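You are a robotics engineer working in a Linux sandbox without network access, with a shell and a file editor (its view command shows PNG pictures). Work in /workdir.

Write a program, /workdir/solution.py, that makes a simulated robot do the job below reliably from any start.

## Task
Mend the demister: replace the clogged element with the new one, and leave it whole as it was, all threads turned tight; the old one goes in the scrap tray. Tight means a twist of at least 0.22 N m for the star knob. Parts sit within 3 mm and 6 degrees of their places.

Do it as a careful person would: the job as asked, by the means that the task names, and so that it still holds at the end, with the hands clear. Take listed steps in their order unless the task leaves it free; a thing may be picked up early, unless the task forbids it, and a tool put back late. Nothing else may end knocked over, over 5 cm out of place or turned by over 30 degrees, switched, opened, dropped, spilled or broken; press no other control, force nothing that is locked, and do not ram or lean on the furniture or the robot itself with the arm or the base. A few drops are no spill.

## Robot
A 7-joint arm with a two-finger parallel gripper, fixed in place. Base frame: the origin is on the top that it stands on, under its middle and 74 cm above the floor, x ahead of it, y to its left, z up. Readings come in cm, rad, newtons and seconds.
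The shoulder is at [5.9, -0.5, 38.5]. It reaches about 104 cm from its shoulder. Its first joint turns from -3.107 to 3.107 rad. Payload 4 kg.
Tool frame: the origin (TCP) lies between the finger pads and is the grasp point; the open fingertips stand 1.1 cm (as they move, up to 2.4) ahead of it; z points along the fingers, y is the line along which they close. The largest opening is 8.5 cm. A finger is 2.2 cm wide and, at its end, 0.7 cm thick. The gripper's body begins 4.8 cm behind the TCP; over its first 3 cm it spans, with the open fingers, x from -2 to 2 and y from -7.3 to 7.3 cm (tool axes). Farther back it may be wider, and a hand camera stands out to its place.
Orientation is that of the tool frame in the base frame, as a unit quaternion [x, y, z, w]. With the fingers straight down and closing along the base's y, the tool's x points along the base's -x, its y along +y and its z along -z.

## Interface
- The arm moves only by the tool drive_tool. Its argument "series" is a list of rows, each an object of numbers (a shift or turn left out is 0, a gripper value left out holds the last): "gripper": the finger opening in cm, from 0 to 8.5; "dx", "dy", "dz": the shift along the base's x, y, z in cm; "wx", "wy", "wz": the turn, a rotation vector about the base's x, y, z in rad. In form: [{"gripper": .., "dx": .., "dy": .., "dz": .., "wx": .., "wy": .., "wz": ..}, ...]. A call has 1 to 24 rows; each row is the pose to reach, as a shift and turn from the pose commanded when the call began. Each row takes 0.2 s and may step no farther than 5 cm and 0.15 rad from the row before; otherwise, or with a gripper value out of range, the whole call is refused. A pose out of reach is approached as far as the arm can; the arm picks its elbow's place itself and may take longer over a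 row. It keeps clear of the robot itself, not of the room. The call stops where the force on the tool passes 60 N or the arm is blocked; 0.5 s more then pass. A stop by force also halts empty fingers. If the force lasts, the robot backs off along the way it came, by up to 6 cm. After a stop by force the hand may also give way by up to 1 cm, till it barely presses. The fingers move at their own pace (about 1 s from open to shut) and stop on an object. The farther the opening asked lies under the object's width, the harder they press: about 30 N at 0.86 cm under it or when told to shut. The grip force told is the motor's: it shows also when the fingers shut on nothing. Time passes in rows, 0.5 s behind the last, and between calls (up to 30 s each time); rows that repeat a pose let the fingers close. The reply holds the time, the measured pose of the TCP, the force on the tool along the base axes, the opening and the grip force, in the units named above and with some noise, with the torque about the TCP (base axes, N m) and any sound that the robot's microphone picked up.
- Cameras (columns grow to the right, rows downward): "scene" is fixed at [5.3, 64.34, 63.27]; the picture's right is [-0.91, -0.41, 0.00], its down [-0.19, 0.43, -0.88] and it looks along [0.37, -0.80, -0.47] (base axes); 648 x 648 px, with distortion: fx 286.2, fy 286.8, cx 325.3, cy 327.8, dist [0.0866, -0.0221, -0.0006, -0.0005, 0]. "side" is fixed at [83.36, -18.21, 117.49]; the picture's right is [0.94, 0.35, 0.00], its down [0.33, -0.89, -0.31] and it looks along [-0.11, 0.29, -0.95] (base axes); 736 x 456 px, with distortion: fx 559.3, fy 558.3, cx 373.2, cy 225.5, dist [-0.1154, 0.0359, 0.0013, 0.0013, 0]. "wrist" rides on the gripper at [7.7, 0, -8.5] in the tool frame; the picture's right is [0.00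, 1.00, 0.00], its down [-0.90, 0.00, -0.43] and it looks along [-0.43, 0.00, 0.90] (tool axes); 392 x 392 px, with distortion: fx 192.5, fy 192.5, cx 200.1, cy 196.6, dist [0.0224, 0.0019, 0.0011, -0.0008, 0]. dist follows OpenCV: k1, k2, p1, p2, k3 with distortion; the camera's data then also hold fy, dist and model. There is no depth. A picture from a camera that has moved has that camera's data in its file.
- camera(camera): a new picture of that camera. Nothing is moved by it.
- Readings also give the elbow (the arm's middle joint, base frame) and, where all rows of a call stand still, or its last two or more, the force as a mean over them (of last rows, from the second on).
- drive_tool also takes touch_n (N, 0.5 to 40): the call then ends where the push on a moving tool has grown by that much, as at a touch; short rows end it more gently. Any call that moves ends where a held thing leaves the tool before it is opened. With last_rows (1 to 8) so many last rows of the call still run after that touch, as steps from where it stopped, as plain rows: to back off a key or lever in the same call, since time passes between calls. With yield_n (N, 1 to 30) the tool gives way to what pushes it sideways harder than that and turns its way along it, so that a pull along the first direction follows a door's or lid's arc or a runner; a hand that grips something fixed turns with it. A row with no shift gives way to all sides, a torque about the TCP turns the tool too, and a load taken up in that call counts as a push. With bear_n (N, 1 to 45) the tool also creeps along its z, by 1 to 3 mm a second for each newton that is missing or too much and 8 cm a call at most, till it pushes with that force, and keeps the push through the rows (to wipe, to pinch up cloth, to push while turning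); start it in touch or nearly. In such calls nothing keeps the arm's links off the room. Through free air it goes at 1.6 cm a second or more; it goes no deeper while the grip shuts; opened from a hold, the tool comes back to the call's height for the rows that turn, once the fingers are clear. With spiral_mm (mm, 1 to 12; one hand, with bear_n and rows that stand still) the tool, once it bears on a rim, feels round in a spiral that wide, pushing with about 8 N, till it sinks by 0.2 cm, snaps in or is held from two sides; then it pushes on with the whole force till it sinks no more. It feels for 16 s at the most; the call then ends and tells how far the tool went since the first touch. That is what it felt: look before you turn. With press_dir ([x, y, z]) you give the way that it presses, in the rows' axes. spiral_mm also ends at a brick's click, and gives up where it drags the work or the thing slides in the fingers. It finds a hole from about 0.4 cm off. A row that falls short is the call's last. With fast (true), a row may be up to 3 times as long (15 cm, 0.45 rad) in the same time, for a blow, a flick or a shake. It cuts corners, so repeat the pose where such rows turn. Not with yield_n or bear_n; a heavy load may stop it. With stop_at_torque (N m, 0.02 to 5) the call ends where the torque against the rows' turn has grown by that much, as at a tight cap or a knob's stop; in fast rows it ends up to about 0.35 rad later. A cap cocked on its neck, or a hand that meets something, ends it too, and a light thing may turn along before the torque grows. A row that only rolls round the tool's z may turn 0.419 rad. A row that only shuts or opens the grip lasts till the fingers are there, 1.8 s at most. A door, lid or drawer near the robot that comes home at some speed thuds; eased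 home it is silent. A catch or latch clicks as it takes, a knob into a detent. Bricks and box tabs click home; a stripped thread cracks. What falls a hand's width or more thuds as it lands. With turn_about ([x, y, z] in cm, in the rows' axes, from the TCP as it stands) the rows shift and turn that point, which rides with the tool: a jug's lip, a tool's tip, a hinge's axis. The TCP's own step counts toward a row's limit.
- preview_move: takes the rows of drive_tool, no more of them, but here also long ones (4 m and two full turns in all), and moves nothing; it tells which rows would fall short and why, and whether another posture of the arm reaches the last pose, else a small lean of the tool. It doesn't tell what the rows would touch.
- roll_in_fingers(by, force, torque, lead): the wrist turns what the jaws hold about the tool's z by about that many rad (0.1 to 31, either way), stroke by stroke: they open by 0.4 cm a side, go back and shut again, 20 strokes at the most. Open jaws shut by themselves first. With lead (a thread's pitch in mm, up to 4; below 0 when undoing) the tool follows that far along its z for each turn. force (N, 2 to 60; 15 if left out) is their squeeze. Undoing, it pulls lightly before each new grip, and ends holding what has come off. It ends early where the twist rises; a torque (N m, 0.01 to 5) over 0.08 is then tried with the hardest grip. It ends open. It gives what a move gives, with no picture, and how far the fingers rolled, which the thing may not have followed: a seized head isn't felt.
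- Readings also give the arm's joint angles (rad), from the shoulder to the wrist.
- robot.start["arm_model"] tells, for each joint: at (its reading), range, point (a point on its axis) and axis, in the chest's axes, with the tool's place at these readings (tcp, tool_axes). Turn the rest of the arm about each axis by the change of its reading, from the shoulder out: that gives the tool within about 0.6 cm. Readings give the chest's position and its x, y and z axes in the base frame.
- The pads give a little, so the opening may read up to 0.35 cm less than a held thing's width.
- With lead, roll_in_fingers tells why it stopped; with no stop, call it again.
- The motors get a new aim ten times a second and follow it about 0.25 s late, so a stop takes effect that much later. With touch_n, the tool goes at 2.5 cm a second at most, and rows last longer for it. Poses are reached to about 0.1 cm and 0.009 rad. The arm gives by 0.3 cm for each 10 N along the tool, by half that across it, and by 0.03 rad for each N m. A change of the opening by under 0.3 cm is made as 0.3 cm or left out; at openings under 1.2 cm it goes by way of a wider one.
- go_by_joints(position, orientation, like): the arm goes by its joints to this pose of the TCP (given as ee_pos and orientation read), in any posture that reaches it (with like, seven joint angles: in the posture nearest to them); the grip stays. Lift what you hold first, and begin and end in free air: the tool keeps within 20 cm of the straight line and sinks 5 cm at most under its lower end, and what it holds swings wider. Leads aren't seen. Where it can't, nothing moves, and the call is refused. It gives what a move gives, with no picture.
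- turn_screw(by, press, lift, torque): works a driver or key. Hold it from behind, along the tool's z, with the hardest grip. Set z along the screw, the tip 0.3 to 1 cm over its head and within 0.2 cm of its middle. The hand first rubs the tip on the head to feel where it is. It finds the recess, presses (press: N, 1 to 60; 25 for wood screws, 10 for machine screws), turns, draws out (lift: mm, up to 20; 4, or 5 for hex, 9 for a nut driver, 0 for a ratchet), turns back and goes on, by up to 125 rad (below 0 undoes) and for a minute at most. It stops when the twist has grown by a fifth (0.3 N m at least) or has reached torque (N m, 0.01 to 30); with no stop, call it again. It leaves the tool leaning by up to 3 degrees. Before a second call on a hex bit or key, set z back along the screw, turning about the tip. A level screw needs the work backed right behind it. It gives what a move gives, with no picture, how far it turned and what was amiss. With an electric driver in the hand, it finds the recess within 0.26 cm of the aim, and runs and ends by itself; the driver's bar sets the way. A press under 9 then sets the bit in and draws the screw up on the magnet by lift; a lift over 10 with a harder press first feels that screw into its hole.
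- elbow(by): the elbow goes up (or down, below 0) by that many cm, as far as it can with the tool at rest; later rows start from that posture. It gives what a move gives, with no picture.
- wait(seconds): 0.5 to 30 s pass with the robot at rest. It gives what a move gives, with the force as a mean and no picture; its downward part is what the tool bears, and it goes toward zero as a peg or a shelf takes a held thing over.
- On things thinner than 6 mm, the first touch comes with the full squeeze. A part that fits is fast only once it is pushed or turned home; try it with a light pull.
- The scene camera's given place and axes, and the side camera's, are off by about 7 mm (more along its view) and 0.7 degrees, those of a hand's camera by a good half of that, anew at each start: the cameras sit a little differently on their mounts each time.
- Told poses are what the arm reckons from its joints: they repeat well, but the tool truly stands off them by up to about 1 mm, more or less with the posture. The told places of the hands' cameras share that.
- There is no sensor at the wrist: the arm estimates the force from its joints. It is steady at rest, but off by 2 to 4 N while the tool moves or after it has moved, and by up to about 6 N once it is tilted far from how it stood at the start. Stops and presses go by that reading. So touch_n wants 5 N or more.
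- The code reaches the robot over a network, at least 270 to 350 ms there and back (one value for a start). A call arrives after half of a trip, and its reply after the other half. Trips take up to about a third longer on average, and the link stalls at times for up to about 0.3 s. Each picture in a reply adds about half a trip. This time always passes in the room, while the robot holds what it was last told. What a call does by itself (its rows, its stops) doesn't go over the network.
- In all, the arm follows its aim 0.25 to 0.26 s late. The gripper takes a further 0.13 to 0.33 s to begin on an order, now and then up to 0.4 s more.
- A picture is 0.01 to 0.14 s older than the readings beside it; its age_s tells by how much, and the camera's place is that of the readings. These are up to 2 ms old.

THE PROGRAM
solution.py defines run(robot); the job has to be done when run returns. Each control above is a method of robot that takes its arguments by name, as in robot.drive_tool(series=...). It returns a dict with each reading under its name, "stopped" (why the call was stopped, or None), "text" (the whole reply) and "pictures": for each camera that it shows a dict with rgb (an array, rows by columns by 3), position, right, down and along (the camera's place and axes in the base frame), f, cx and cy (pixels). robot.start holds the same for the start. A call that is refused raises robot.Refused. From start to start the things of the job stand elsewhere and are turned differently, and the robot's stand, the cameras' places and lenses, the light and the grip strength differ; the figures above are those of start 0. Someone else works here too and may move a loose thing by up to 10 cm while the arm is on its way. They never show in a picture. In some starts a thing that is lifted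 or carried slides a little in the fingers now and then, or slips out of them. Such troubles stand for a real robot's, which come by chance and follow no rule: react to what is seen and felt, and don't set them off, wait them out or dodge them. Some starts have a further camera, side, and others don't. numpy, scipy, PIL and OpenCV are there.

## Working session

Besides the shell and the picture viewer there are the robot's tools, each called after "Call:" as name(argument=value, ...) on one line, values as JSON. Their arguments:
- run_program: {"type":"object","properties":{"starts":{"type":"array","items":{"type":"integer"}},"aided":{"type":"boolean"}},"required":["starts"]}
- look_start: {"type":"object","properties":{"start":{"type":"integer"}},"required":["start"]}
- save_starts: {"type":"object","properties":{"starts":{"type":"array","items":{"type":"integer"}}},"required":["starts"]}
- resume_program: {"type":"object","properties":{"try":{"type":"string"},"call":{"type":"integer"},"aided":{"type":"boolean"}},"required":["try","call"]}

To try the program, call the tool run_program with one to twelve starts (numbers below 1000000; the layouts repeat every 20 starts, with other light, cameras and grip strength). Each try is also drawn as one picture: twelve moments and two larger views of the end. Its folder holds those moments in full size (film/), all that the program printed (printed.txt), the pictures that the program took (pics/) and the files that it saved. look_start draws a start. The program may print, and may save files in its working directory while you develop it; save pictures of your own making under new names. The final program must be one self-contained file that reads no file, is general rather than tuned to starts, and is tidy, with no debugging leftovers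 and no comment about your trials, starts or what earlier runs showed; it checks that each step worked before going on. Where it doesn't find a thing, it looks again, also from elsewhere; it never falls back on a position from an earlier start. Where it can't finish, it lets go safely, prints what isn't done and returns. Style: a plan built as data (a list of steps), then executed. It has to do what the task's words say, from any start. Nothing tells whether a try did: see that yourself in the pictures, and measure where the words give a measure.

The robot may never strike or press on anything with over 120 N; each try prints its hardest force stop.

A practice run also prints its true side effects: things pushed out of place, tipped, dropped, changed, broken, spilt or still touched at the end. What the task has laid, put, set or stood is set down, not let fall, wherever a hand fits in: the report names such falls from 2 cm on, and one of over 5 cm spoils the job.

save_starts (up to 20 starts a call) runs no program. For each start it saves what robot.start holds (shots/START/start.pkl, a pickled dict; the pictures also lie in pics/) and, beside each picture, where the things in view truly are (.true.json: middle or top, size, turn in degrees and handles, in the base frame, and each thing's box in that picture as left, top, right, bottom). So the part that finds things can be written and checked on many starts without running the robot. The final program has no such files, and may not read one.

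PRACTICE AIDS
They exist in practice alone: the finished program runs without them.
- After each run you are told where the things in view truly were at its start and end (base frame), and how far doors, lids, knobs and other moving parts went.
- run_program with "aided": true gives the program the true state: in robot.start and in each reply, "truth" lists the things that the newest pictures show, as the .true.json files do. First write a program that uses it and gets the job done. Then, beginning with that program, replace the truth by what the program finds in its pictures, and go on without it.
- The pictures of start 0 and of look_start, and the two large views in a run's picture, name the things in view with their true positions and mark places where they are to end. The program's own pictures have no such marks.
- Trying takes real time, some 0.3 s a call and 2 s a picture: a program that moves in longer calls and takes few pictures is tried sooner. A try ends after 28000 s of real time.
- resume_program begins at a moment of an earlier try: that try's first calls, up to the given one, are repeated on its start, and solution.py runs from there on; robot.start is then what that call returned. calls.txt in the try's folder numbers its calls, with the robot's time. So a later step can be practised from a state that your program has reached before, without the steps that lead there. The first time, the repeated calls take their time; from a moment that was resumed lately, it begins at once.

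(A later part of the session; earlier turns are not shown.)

View /workdir/runs/025_start133/film.png

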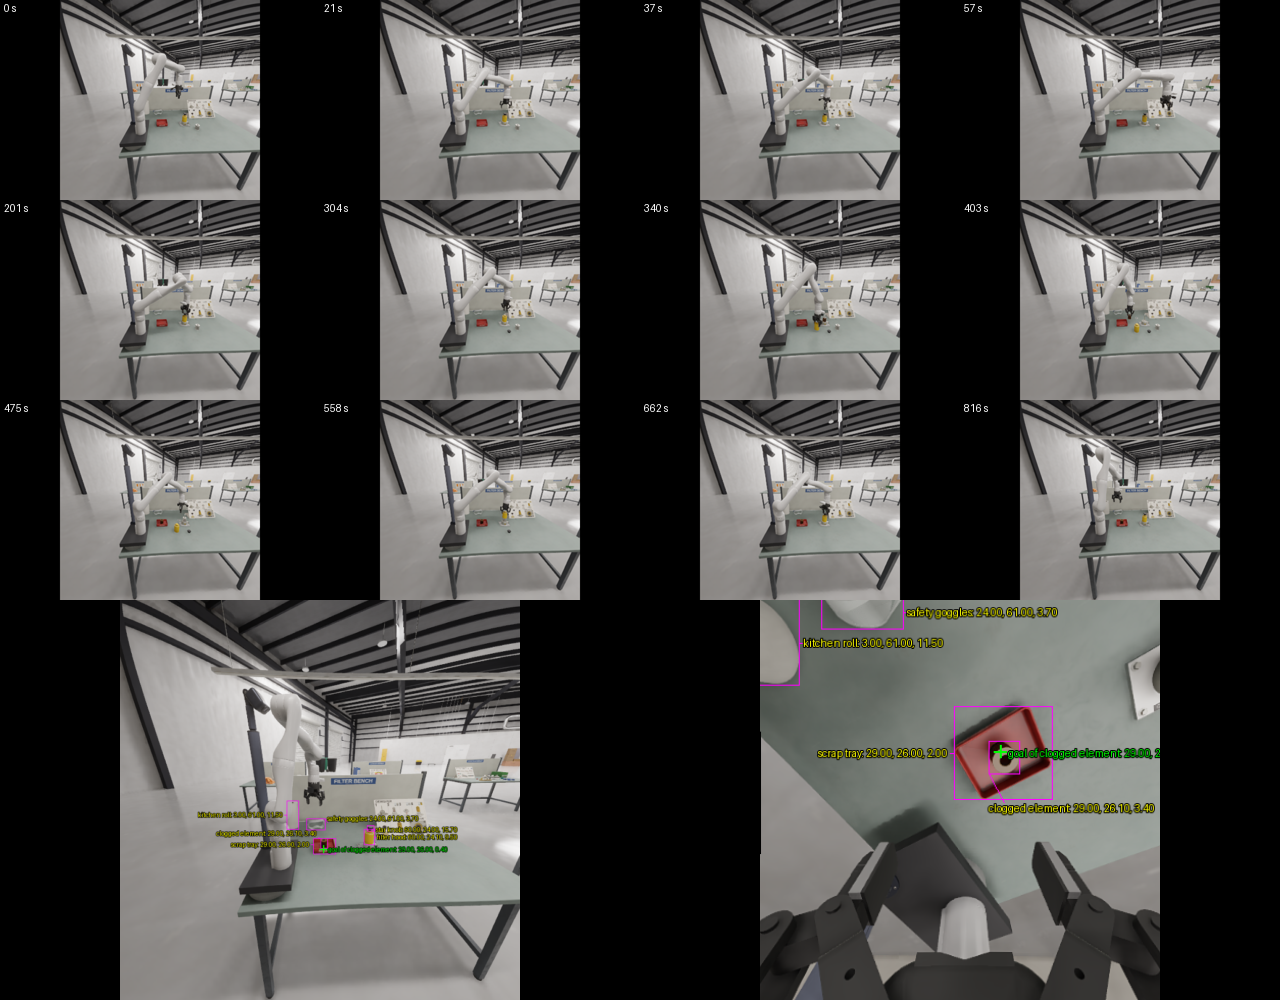

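View /workdir/runs/025_start127/film.png

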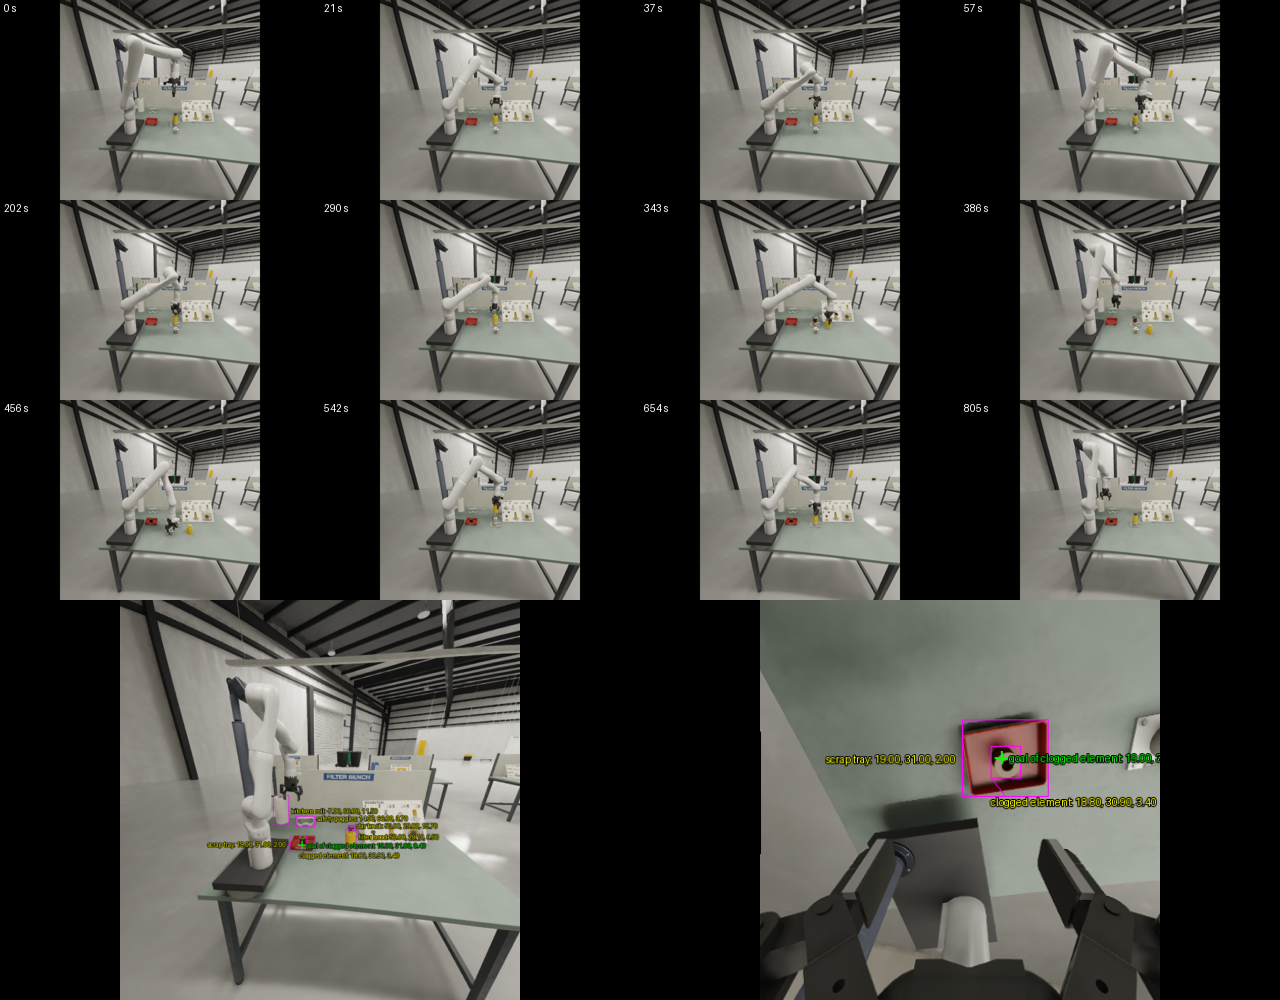

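Call:
run_program(starts=[136,137,138,139,140,141,142,143,5019,70211,412341,900004])

```text
start 136: the program ran to its end; ended at 762 s after 175 calls; force stops 0; side effects: none; picture: runs/026_start136/film.png
truly, at the start (base frame, cm): element middle [68.1, 28.6, 3.0], turned -36.0 degrees; filter hood middle [55.0, 29.0, 9.5], turned 0.0 degrees; star knob middle [55.0, 29.0, 15.7], turned 0.0 degrees; scrap tray top [24.0, 31.0, 0.4], turned 0.0 degrees; scrap tray middle [24.0, 31.0, 2.0], turned 0.0 degrees
truly, at the end (base frame, cm): element middle [55.0, 29.0, 7.6], turned -13.0 degrees; filter hood middle [55.0, 29.1, 9.5], turned 34.0 degrees; star knob middle [55.0, 29.0, 15.7], turned -154.0 degrees; clogged element middle [24.0, 30.9, 3.4], turned 30.0 degrees; scrap tray top [24.0, 31.0, 0.4], turned 0.0 degrees; scrap tray middle [24.0, 31.0, 2.0], turned 0.0 degrees; safety goggles middle [19.0, 66.0, 3.7], turned 12.0 degrees; kitchen roll middle [-2.0, 66.0, 11.5], turned 0.0 degrees
done: take up a working posture
done: find the demister
done: measure where its stud stands
done: find the new element
done: unscrew the star knob and set it aside
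done: lift off the hood
done: lift off the baffle disc
done: put the clogged element in the scrap tray
done: fit the new element
done: refit the baffle disc
done: refit the hood
done: screw the star knob on tight
done: see that the clogged element is still in the tray
done: take the hand clear

start 137: the program ran to its end; ended at 774 s after 179 calls; force stops 0; side effects: none; picture: runs/026_start137/film.png
truly, at the start (base frame, cm): element middle [66.0, 25.5, 3.0], turned -11.0 degrees; filter hood middle [55.0, 24.0, 9.5], turned 0.0 degrees; star knob middle [55.0, 24.0, 15.7], turned 0.0 degrees; scrap tray top [24.0, 26.0, 0.4], turned 0.0 degrees; scrap tray middle [24.0, 26.0, 2.0], turned 0.0 degrees
truly, at the end (base frame, cm): element middle [55.0, 24.0, 7.6], turned -8.0 degrees; filter hood middle [55.0, 24.0, 9.5], turned 1.0 degrees; star knob middle [55.0, 24.0, 15.7], turned -164.0 degrees; clogged element middle [24.0, 25.9, 3.4], turned 29.0 degrees; scrap tray top [24.0, 26.0, 0.4], turned 0.0 degrees; scrap tray middle [24.0, 26.0, 2.0], turned 0.0 degrees; safety goggles middle [19.0, 61.0, 3.7], turned 12.0 degrees; kitchen roll middle [-2.0, 61.0, 11.5], turned 0.0 degrees
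done: take up a working posture
done: find the demister
done: measure where its stud stands
done: find the new element
done: unscrew the star knob and set it aside
done: lift off the hood
done: lift off the baffle disc
done: put the clogged element in the scrap tray
done: fit the new element
done: refit the baffle disc
done: refit the hood
done: screw the star knob on tight
done: see that the clogged element is still in the tray
done: take the hand clear

start 138: the program ran to its end; ended at 826 s after 212 calls; force stops 0; side effects: none; picture: runs/026_start138/film.png
truly, at the start (base frame, cm): element middle [78.9, 28.4, 3.0], turned 97.0 degrees; filter hood middle [60.0, 24.0, 9.5], turned 0.0 degrees; star knob middle [60.0, 24.0, 15.7], turned 0.0 degrees; scrap tray top [29.0, 26.0, 0.4], turned 0.0 degrees; scrap tray middle [29.0, 26.0, 2.0], turned 0.0 degrees
truly, at the end (base frame, cm): element middle [60.1, 24.0, 7.6], turned 99.0 degrees; filter hood middle [60.1, 24.0, 9.5], turned -28.0 degrees; star knob middle [60.0, 24.0, 15.7], turned -166.0 degrees; clogged element middle [28.9, 26.0, 3.4], turned 25.0 degrees; scrap tray top [29.0, 26.0, 0.4], turned 0.0 degrees; scrap tray middle [29.0, 26.0, 2.0], turned 0.0 degrees; safety goggles middle [24.0, 61.0, 3.7], turned 12.0 degrees; kitchen roll middle [3.0, 61.0, 11.5], turned 0.0 degrees
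done: take up a working posture
done: find the demister
done: measure where its stud stands
done: find the new element
done: unscrew the star knob and set it aside
done: lift off the hood
done: lift off the baffle disc
done: put the clogged element in the scrap tray
done: fit the new element
done: refit the baffle disc
refit the hood: the hood is not where it was
done: refit the hood
done: screw the star knob on tight
done: see that the clogged element is still in the tray
done: take the hand clear

start 139: the program ran to its end; ended at 758 s after 176 calls; force stops 0; side effects: none; picture: runs/026_start139/film.png
truly, at the start (base frame, cm): element middle [34.5, 39.0, 3.0], turned -164.0 degrees; filter hood middle [24.0, 35.0, 9.5], turned -90.0 degrees; star knob middle [24.0, 35.0, 15.7], turned -90.0 degrees; scrap tray top [26.0, 66.0, 0.4], turned -90.0 degrees; leaflet middle [51.5, 11.6, 13.3], turned -81.0 degrees
truly, at the end (base frame, cm): element middle [24.0, 35.0, 7.6], turned -155.0 degrees; filter hood middle [24.1, 35.0, 9.5], turned -90.0 degrees; star knob middle [24.0, 35.0, 15.7], turned 116.0 degrees; clogged element middle [26.0, 66.0, 3.4], turned -79.0 degrees; scrap tray top [26.0, 66.0, 0.4], turned -90.0 degrees; scrap tray middle [26.0, 66.0, 2.0], turned -90.0 degrees
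done: take up a working posture
done: find the demister
done: measure where its stud stands
done: find the new element
done: unscrew the star knob and set it aside
done: lift off the hood
done: lift off the baffle disc
done: put the clogged element in the scrap tray
done: fit the new element
done: refit the baffle disc
done: refit the hood
done: screw the star knob on tight
done: see that the clogged element is still in the tray
done: take the hand clear

start 140: the program ran to its end; ended at 890 s after 221 calls; force stops 0; side effects: none; picture: runs/026_start140/film.png
truly, at the start (base frame, cm): element middle [85.9, 12.0, 3.0], turned 29.0 degrees; filter hood middle [60.0, 19.0, 9.5], turned 0.0 degrees; star knob middle [60.0, 19.0, 15.7], turned 0.0 degrees; scrap tray top [29.0, 21.0, 0.4], turned 0.0 degrees
truly, at the end (base frame, cm): element middle [60.0, 18.9, 7.6], turned 22.0 degrees; filter hood middle [60.0, 19.1, 9.5], turned 1.0 degrees; star knob middle [60.0, 19.0, 15.7], turned -15.0 degrees; clogged element middle [29.4, 20.1, 2.7], turned -152.0 degrees; scrap tray top [29.0, 21.0, 0.4], turned 0.0 degrees; scrap tray middle [29.0, 21.0, 2.0], turned 0.0 degrees; safety goggles middle [24.0, 56.0, 3.7], turned 12.0 degrees; kitchen roll middle [3.0, 56.0, 11.5], turned 0.0 degrees
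done: take up a working posture
done: find the demister
done: measure where its stud stands
done: find the new element
done: unscrew the star knob and set it aside
done: lift off the hood
done: lift off the baffle disc
put the clogged element in the scrap tray: it slipped out of the fingers
done: put the clogged element in the scrap tray
done: fit the new element
done: refit the baffle disc
done: refit the hood
done: screw the star knob on tight
done: see that the clogged element is still in the tray
done: take the hand clear

start 141: the program ran to its end; ended at 757 s after 174 calls; force stops 0; side effects: none; picture: runs/026_start141/film.png
truly, at the start (base frame, cm): element middle [17.1, 42.4, 3.0], turned 43.0 degrees; filter hood middle [34.6, 29.0, 9.5], turned -135.0 degrees; star knob middle [34.6, 29.0, 15.7], turned -135.0 degrees; scrap tray top [58.0, 49.5, 0.4], turned -135.0 degrees
truly, at the end (base frame, cm): element middle [34.6, 28.9, 7.6], turned 13.0 degrees; filter hood middle [34.6, 28.9, 9.5], turned -153.0 degrees; star knob middle [34.6, 29.0, 15.7], turned 58.0 degrees; clogged element middle [57.0, 49.0, 3.4], turned -137.0 degrees; scrap tray top [58.0, 49.5, 0.4], turned -135.0 degrees; scrap tray middle [58.0, 49.5, 2.0], turned -135.0 degrees; safety goggles middle [86.3, 28.3, 3.7], turned -123.0 degrees
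done: take up a working posture
done: find the demister
done: measure where its stud stands
done: find the new element
done: unscrew the star knob and set it aside
done: lift off the hood
done: lift off the baffle disc
done: put the clogged element in the scrap tray
done: fit the new element
done: refit the baffle disc
done: refit the hood
done: screw the star knob on tight
done: see that the clogged element is still in the tray
done: take the hand clear

start 142: the program ran to its end; ended at 834 s after 217 calls; force stops 0; side effects: none; picture: runs/026_start142/film.png
truly, at the start (base frame, cm): element middle [77.4, 10.0, 3.0], turned 1.0 degrees; filter hood middle [60.0, 24.0, 9.5], turned 0.0 degrees; star knob middle [60.0, 24.0, 15.7], turned 0.0 degrees; scrap tray top [29.0, 26.0, 0.4], turned 0.0 degrees
truly, at the end (base frame, cm): element middle [60.0, 24.0, 7.6], turned 10.0 degrees; filter hood middle [60.1, 24.0, 9.5], turned 9.0 degrees; star knob middle [60.0, 24.0, 15.7], turned -168.0 degrees; clogged element middle [28.9, 25.9, 3.4], turned 25.0 degrees; scrap tray top [29.0, 26.0, 0.4], turned 0.0 degrees; scrap tray middle [29.0, 26.0, 2.0], turned 0.0 degrees; safety goggles middle [24.0, 61.0, 3.7], turned 12.0 degrees; kitchen roll middle [3.0, 61.0, 11.5], turned 0.0 degrees
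done: take up a working posture
done: find the demister
done: measure where its stud stands
done: find the new element
done: unscrew the star knob and set it aside
lift off the hood: it slipped out of the fingers
done: lift off the hood
done: lift off the baffle disc
done: put the clogged element in the scrap tray
done: fit the new element
done: refit the baffle disc
refit the hood: the hood is not where it was
done: refit the hood
done: screw the star knob on tight
done: see that the clogged element is still in the tray
done: take the hand clear

start 143: the program ran to its end; ended at 762 s after 173 calls; force stops 0; side effects: none; picture: runs/026_start143/film.png
truly, at the start (base frame, cm): element middle [57.4, 7.8, 3.0], turned -117.0 degrees; filter hood middle [55.0, 29.0, 9.5], turned 0.0 degrees; star knob middle [55.0, 29.0, 15.7], turned 0.0 degrees; scrap tray top [24.0, 31.0, 0.4], turned 0.0 degrees; scrap tray middle [24.0, 31.0, 2.0], turned 0.0 degrees
truly, at the end (base frame, cm): element middle [55.1, 29.0, 7.6], turned -78.0 degrees; filter hood middle [55.0, 29.1, 9.5], turned -1.0 degrees; star knob middle [55.0, 29.0, 15.7], turned -165.0 degrees; clogged element middle [24.0, 31.0, 3.4], turned 30.0 degrees; scrap tray top [24.0, 31.0, 0.4], turned 0.0 degrees; scrap tray middle [24.0, 31.0, 2.0], turned 0.0 degrees; safety goggles middle [19.0, 66.0, 3.7], turned 12.0 degrees; kitchen roll middle [-2.0, 66.0, 11.5], turned 0.0 degrees
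done: take up a working posture
done: find the demister
done: measure where its stud stands
done: find the new element
done: unscrew the star knob and set it aside
done: lift off the hood
done: lift off the baffle disc
done: put the clogged element in the scrap tray
done: fit the new element
done: refit the baffle disc
done: refit the hood
done: screw the star knob on tight
done: see that the clogged element is still in the tray
done: take the hand clear

start 5019: the program ran to its end; ended at 758 s after 175 calls; force stops 0; side effects: none; picture: runs/026_start5019/film.png
truly, at the start (base frame, cm): element middle [34.5, 39.0, 3.0], turned -164.0 degrees; filter hood middle [24.0, 35.0, 9.5], turned -90.0 degrees; star knob middle [24.0, 35.0, 15.7], turned -90.0 degrees; scrap tray top [26.0, 66.0, 0.4], turned -90.0 degrees; leaflet middle [51.5, 11.5, 13.3], turned -81.0 degrees
truly, at the end (base frame, cm): element middle [24.0, 35.0, 7.6], turned 170.0 degrees; filter hood middle [24.0, 35.1, 9.5], turned -90.0 degrees; star knob middle [24.0, 35.0, 15.7], turned 124.0 degrees; clogged element middle [26.0, 66.1, 3.4], turned -79.0 degrees; scrap tray top [26.0, 66.0, 0.4], turned -90.0 degrees; scrap tray middle [26.0, 66.0, 2.0], turned -90.0 degrees
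done: take up a working posture
done: find the demister
done: measure where its stud stands
done: find the new element
done: unscrew the star knob and set it aside
done: lift off the hood
done: lift off the baffle disc
done: put the clogged element in the scrap tray
done: fit the new element
done: refit the baffle disc
done: refit the hood
done: screw the star knob on tight
done: see that the clogged element is still in the tray
done: take the hand clear

start 70211: the program ran to its end; ended at 814 s after 205 calls; force stops 0; side effects: none; picture: runs/026_start70211/film.png
truly, at the start (base frame, cm): element middle [-1.0, -77.3, 3.0], turned 59.0 degrees; filter hood middle [19.0, -60.0, 9.5], turned -90.0 degrees; star knob middle [19.0, -60.0, 15.7], turned -90.0 degrees; scrap tray top [21.0, -29.0, 0.4], turned -90.0 degrees
truly, at the end (base frame, cm): element middle [19.0, -60.0, 7.6], turned -9.0 degrees; filter hood middle [19.0, -60.0, 9.5], turned -90.0 degrees; star knob middle [19.0, -60.0, 15.7], turned 129.0 degrees; clogged element middle [21.0, -29.0, 3.4], turned -75.0 degrees; scrap tray top [21.0, -29.0, 0.4], turned -90.0 degrees; scrap tray middle [21.0, -29.0, 2.0], turned -90.0 degrees; safety goggles middle [56.0, -24.0, 3.7], turned -78.0 degrees; kitchen roll middle [56.0, -3.0, 11.5], turned -90.0 degrees
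done: take up a working posture
done: find the demister
done: measure where its stud stands
done: find the new element
done: unscrew the star knob and set it aside
done: lift off the hood
done: lift off the baffle disc
done: put the clogged element in the scrap tray
done: fit the new element
refit the baffle disc: the baffle disc is not where it was
done: refit the baffle disc
done: refit the hood
done: screw the star knob on tight
done: see that the clogged element is still in the tray
done: take the hand clear

start 412341: the program ran to its end; ended at 748 s after 174 calls; force stops 0; side effects: none; picture: runs/026_start412341/film.png
truly, at the start (base frame, cm): element middle [17.1, 42.4, 3.0], turned 43.0 degrees; filter hood middle [34.6, 29.0, 9.5], turned -135.0 degrees; star knob middle [34.6, 29.0, 15.7], turned -135.0 degrees; scrap tray top [58.0, 49.5, 0.4], turned -135.0 degrees
truly, at the end (base frame, cm): element middle [34.6, 29.0, 7.6], turned 13.0 degrees; filter hood middle [34.6, 29.0, 9.5], turned -152.0 degrees; star knob middle [34.6, 29.0, 15.7], turned 58.0 degrees; clogged element middle [57.1, 49.0, 3.4], turned -137.0 degrees; scrap tray top [58.0, 49.5, 0.4], turned -135.0 degrees; scrap tray middle [58.0, 49.5, 2.0], turned -135.0 degrees; safety goggles middle [86.3, 28.3, 3.7], turned -123.0 degrees; kitchen roll middle [101.1, 43.1, 11.5], turned -135.0 degrees
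done: take up a working posture
done: find the demister
done: measure where its stud stands
done: find the new element
done: unscrew the star knob and set it aside
done: lift off the hood
done: lift off the baffle disc
done: put the clogged element in the scrap tray
done: fit the new element
done: refit the baffle disc
done: refit the hood
done: screw the star knob on tight
done: see that the clogged element is still in the tray
done: take the hand clear

start 900004: the program ran to its end; ended at 769 s after 180 calls; force stops 0; side effects: none; picture: runs/026_start900004/film.png
truly, at the start (base frame, cm): element middle [65.2, 34.5, 3.0], turned 176.0 degrees; filter hood middle [60.0, 24.0, 9.5], turned 0.0 degrees; star knob middle [60.0, 24.0, 15.7], turned 0.0 degrees; scrap tray top [29.0, 26.0, 0.4], turned 0.0 degrees; scrap tray middle [29.0, 26.0, 2.0], turned 0.0 degrees
truly, at the end (base frame, cm): element middle [60.0, 24.0, 7.6], turned -139.0 degrees; filter hood middle [60.0, 24.0, 9.5], turned 17.0 degrees; star knob middle [60.0, 24.0, 15.7], turned -166.0 degrees; clogged element middle [29.0, 26.0, 3.4], turned 24.0 degrees; scrap tray top [29.0, 26.0, 0.4], turned 0.0 degrees; scrap tray middle [29.0, 26.0, 2.0], turned 0.0 degrees; safety goggles middle [24.0, 61.0, 3.7], turned 12.0 degrees; kitchen roll middle [3.0, 61.0, 11.5], turned 0.0 degrees
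done: take up a working posture
done: find the demister
done: measure where its stud stands
done: find the new element
done: unscrew the star knob and set it aside
done: lift off the hood
done: lift off the baffle disc
done: put the clogged element in the scrap tray
done: fit the new element
done: refit the baffle disc
done: refit the hood
done: screw the star knob on tight
done: see that the clogged element is still in the tray
done: take the hand clear
```

```bash
cd /workdir/runs/026_start140; ls pics | awk -F_ '{print $1}' | sort -u | tr '\n' ' '; echo; awk '$2>385 && $2<530' calls.txt | awk '{printf "%s:%s:%s ", $1,$2,substr($4,1,5)}'; echo; cd /workdir; md5sum solution.py; cat runs/025_*/printed.txt runs/026_*/printed.txt | grep -v '^done' | sort | uniq -c; grep -l slipped runs/025_*/printed.txt runs/026_*/printed.txt | wc -l; grep -l "not where" runs/025_*/printed.txt runs/026_*/printed.txt | wc -l
```

```text
000 002 005 007 010 013 015 018 020 023 025 028 032 034 038 042 056 060 063 070 073 077 084 087 089 092 096 106 108 110 113 116 119 122 128 130 133 135 139 142 151 154 157 160 163 168 172 174 177 180 184 188 192 194 197 201 204 208 212 217 219 222 225 228 232 243 245 248 250 
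77:388.4:drive 78:389.7:drive 79:390.0:camer 80:392.6:drive 81:396.6:drive 82:397.8:elbow 83:401.6:wait 84:403.9:drive 85:405.9:drive 86:407.4:drive 87:409.7:drive 88:410.1:camer 89:412.4:drive 90:412.8:camer 91:416.3:drive 92:416.6:camer 93:418.8:drive 94:419.2:camer 95:421.1:drive 96:424.5:drive 97:424.9:camer 98:426.7:drive 99:430.9:drive 100:431.2:camer 101:434.0:drive 102:437.9:drive 103:438.2:camer 104:443.7:drive 105:445.3:drive 106:447.6:drive 107:452.9:drive 108:453.2:camer 109:455.4:drive 110:455.7:camer 111:457.5:drive 112:459.2:drive 113:459.5:camer 114:461.7:drive 115:462.1:camer 116:465.2:drive 117:470.3:drive 118:470.6:camer 119:472.4:drive 120:477.1:drive 121:477.4:camer 122:480.1:drive 123:484.5:drive 124:487.7:drive 125:489.3:drive 126:491.6:drive 127:493.0:drive 128:496.1:drive 129:496.5:camer 130:498.5:drive 131:499.9:drive 132:500.3:camer 133:504.2:drive 134:506.3:drive 135:506.6:camer 136:508.3:drive 137:511.3:drive 138:511.7:camer 139:514.2:drive 140:519.6:drive 141:520.0:camer 142:521.6:drive 143:527.0:drive 
4fbc9bfb0e2df0318e8f8d742012cc88  solution.py
      1 fit the new element: the new element is not where it was
      3 lift off the hood: it slipped out of the fingers
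      1 put the clogged element in the scrap tray: it slipped out of the fingers
      1 refit the baffle disc: it slipped out of the fingers
      2 refit the baffle disc: the baffle disc is not where it was
      3 refit the hood: the hood is not where it was
4
6
```

View /workdir/runs/026_start140/film.png

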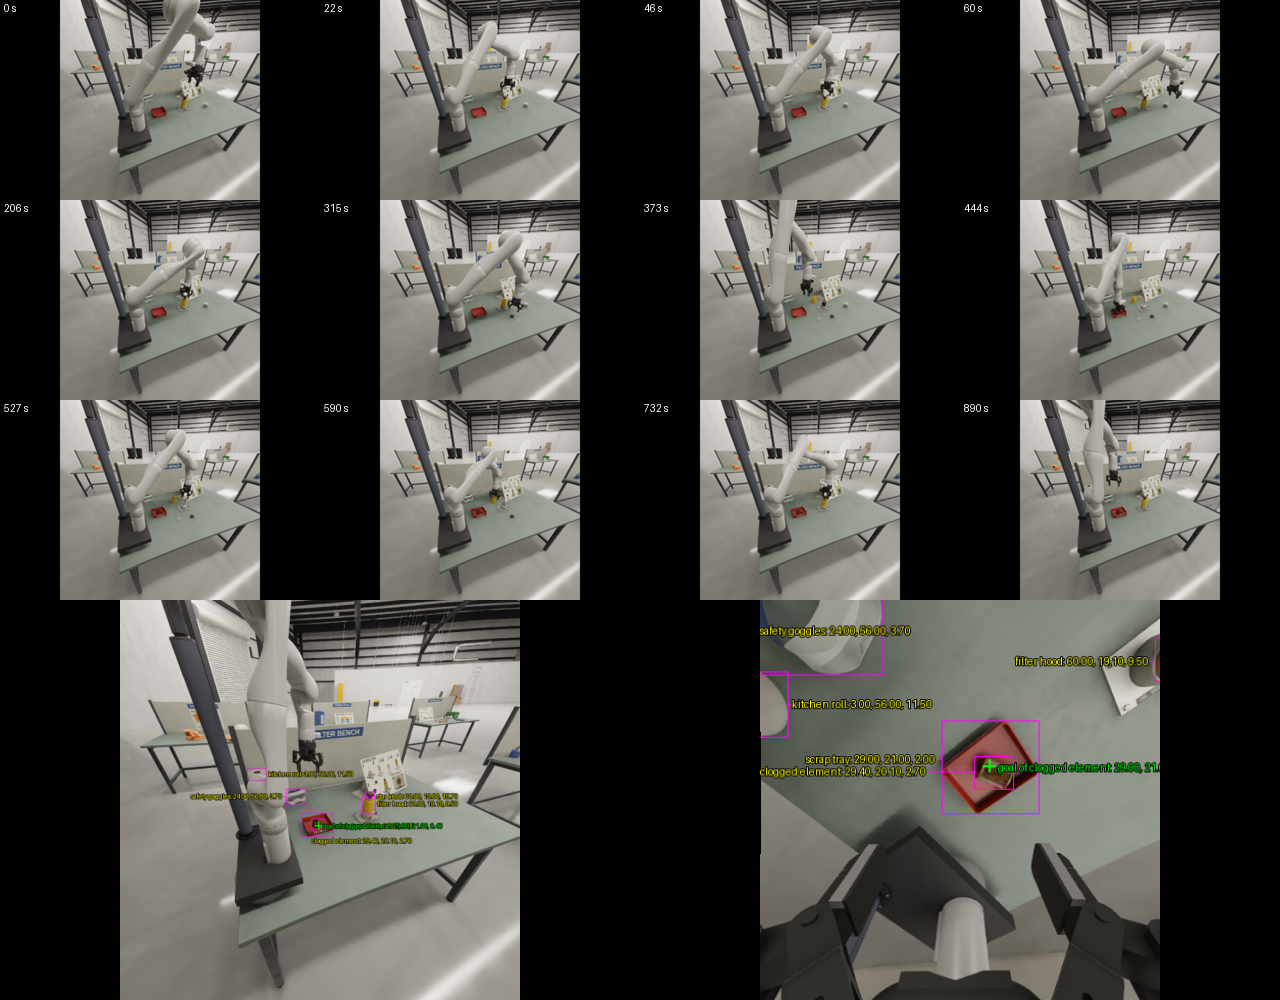

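```bash
cd /workdir/runs/026_start140/pics; python3 - <<'E'
import cv2, numpy as np, glob
ims=[]
for n in (96,106,110,113,116,119,122,128):
    f=glob.glob('%03d_wrist.png'%n)[0]; im=cv2.imread(f); cv2.putText(im,str(n),(5,20),0,0.7,(0,0,255),2); ims.append(im)
cv2.imwrite('/tmp/s140.png',np.vstack([np.hstack(ims[:4]),np.hstack(ims[4:])]))
E
```

```text
(no output)
```

View /tmp/s140.png

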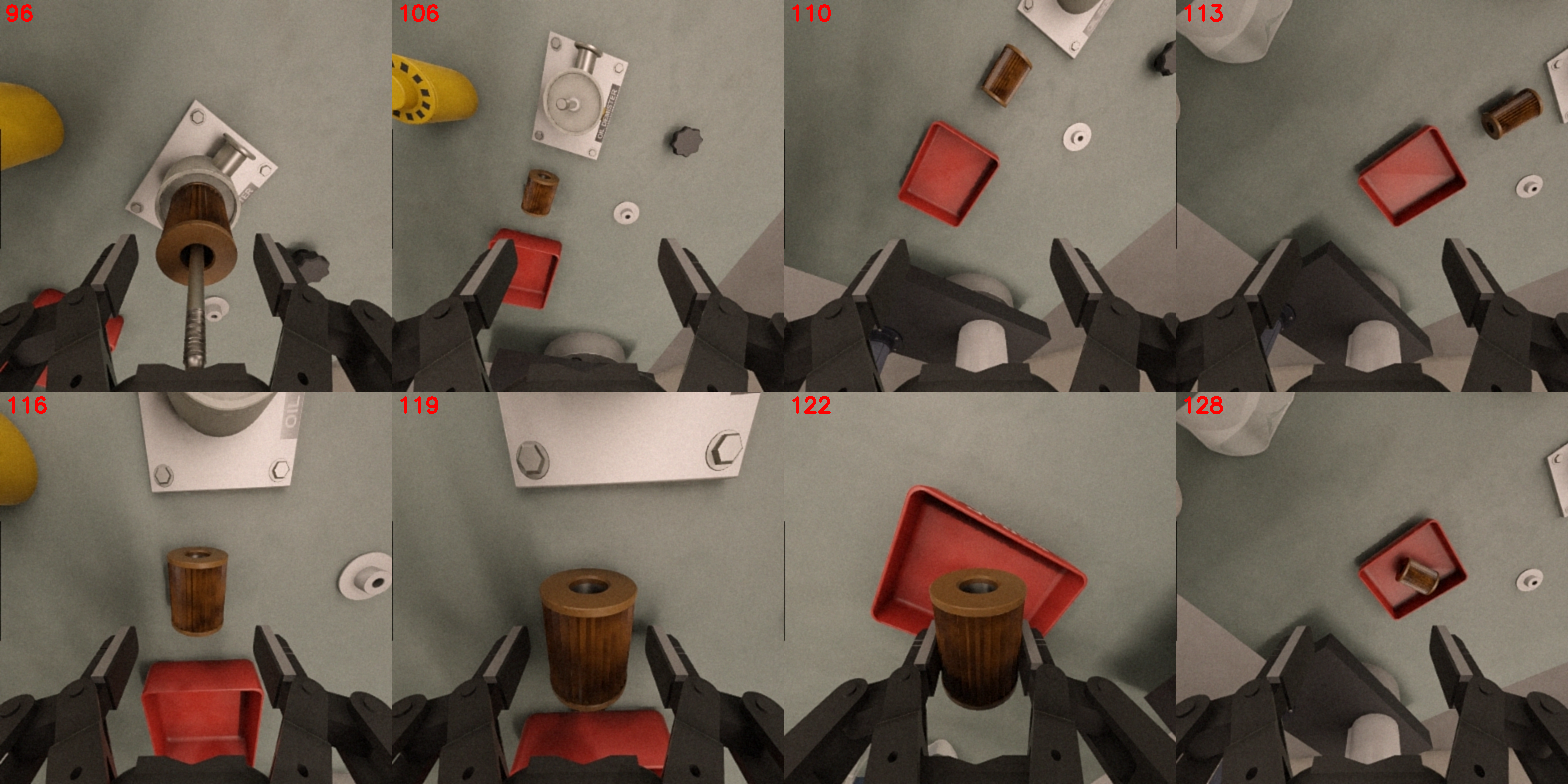

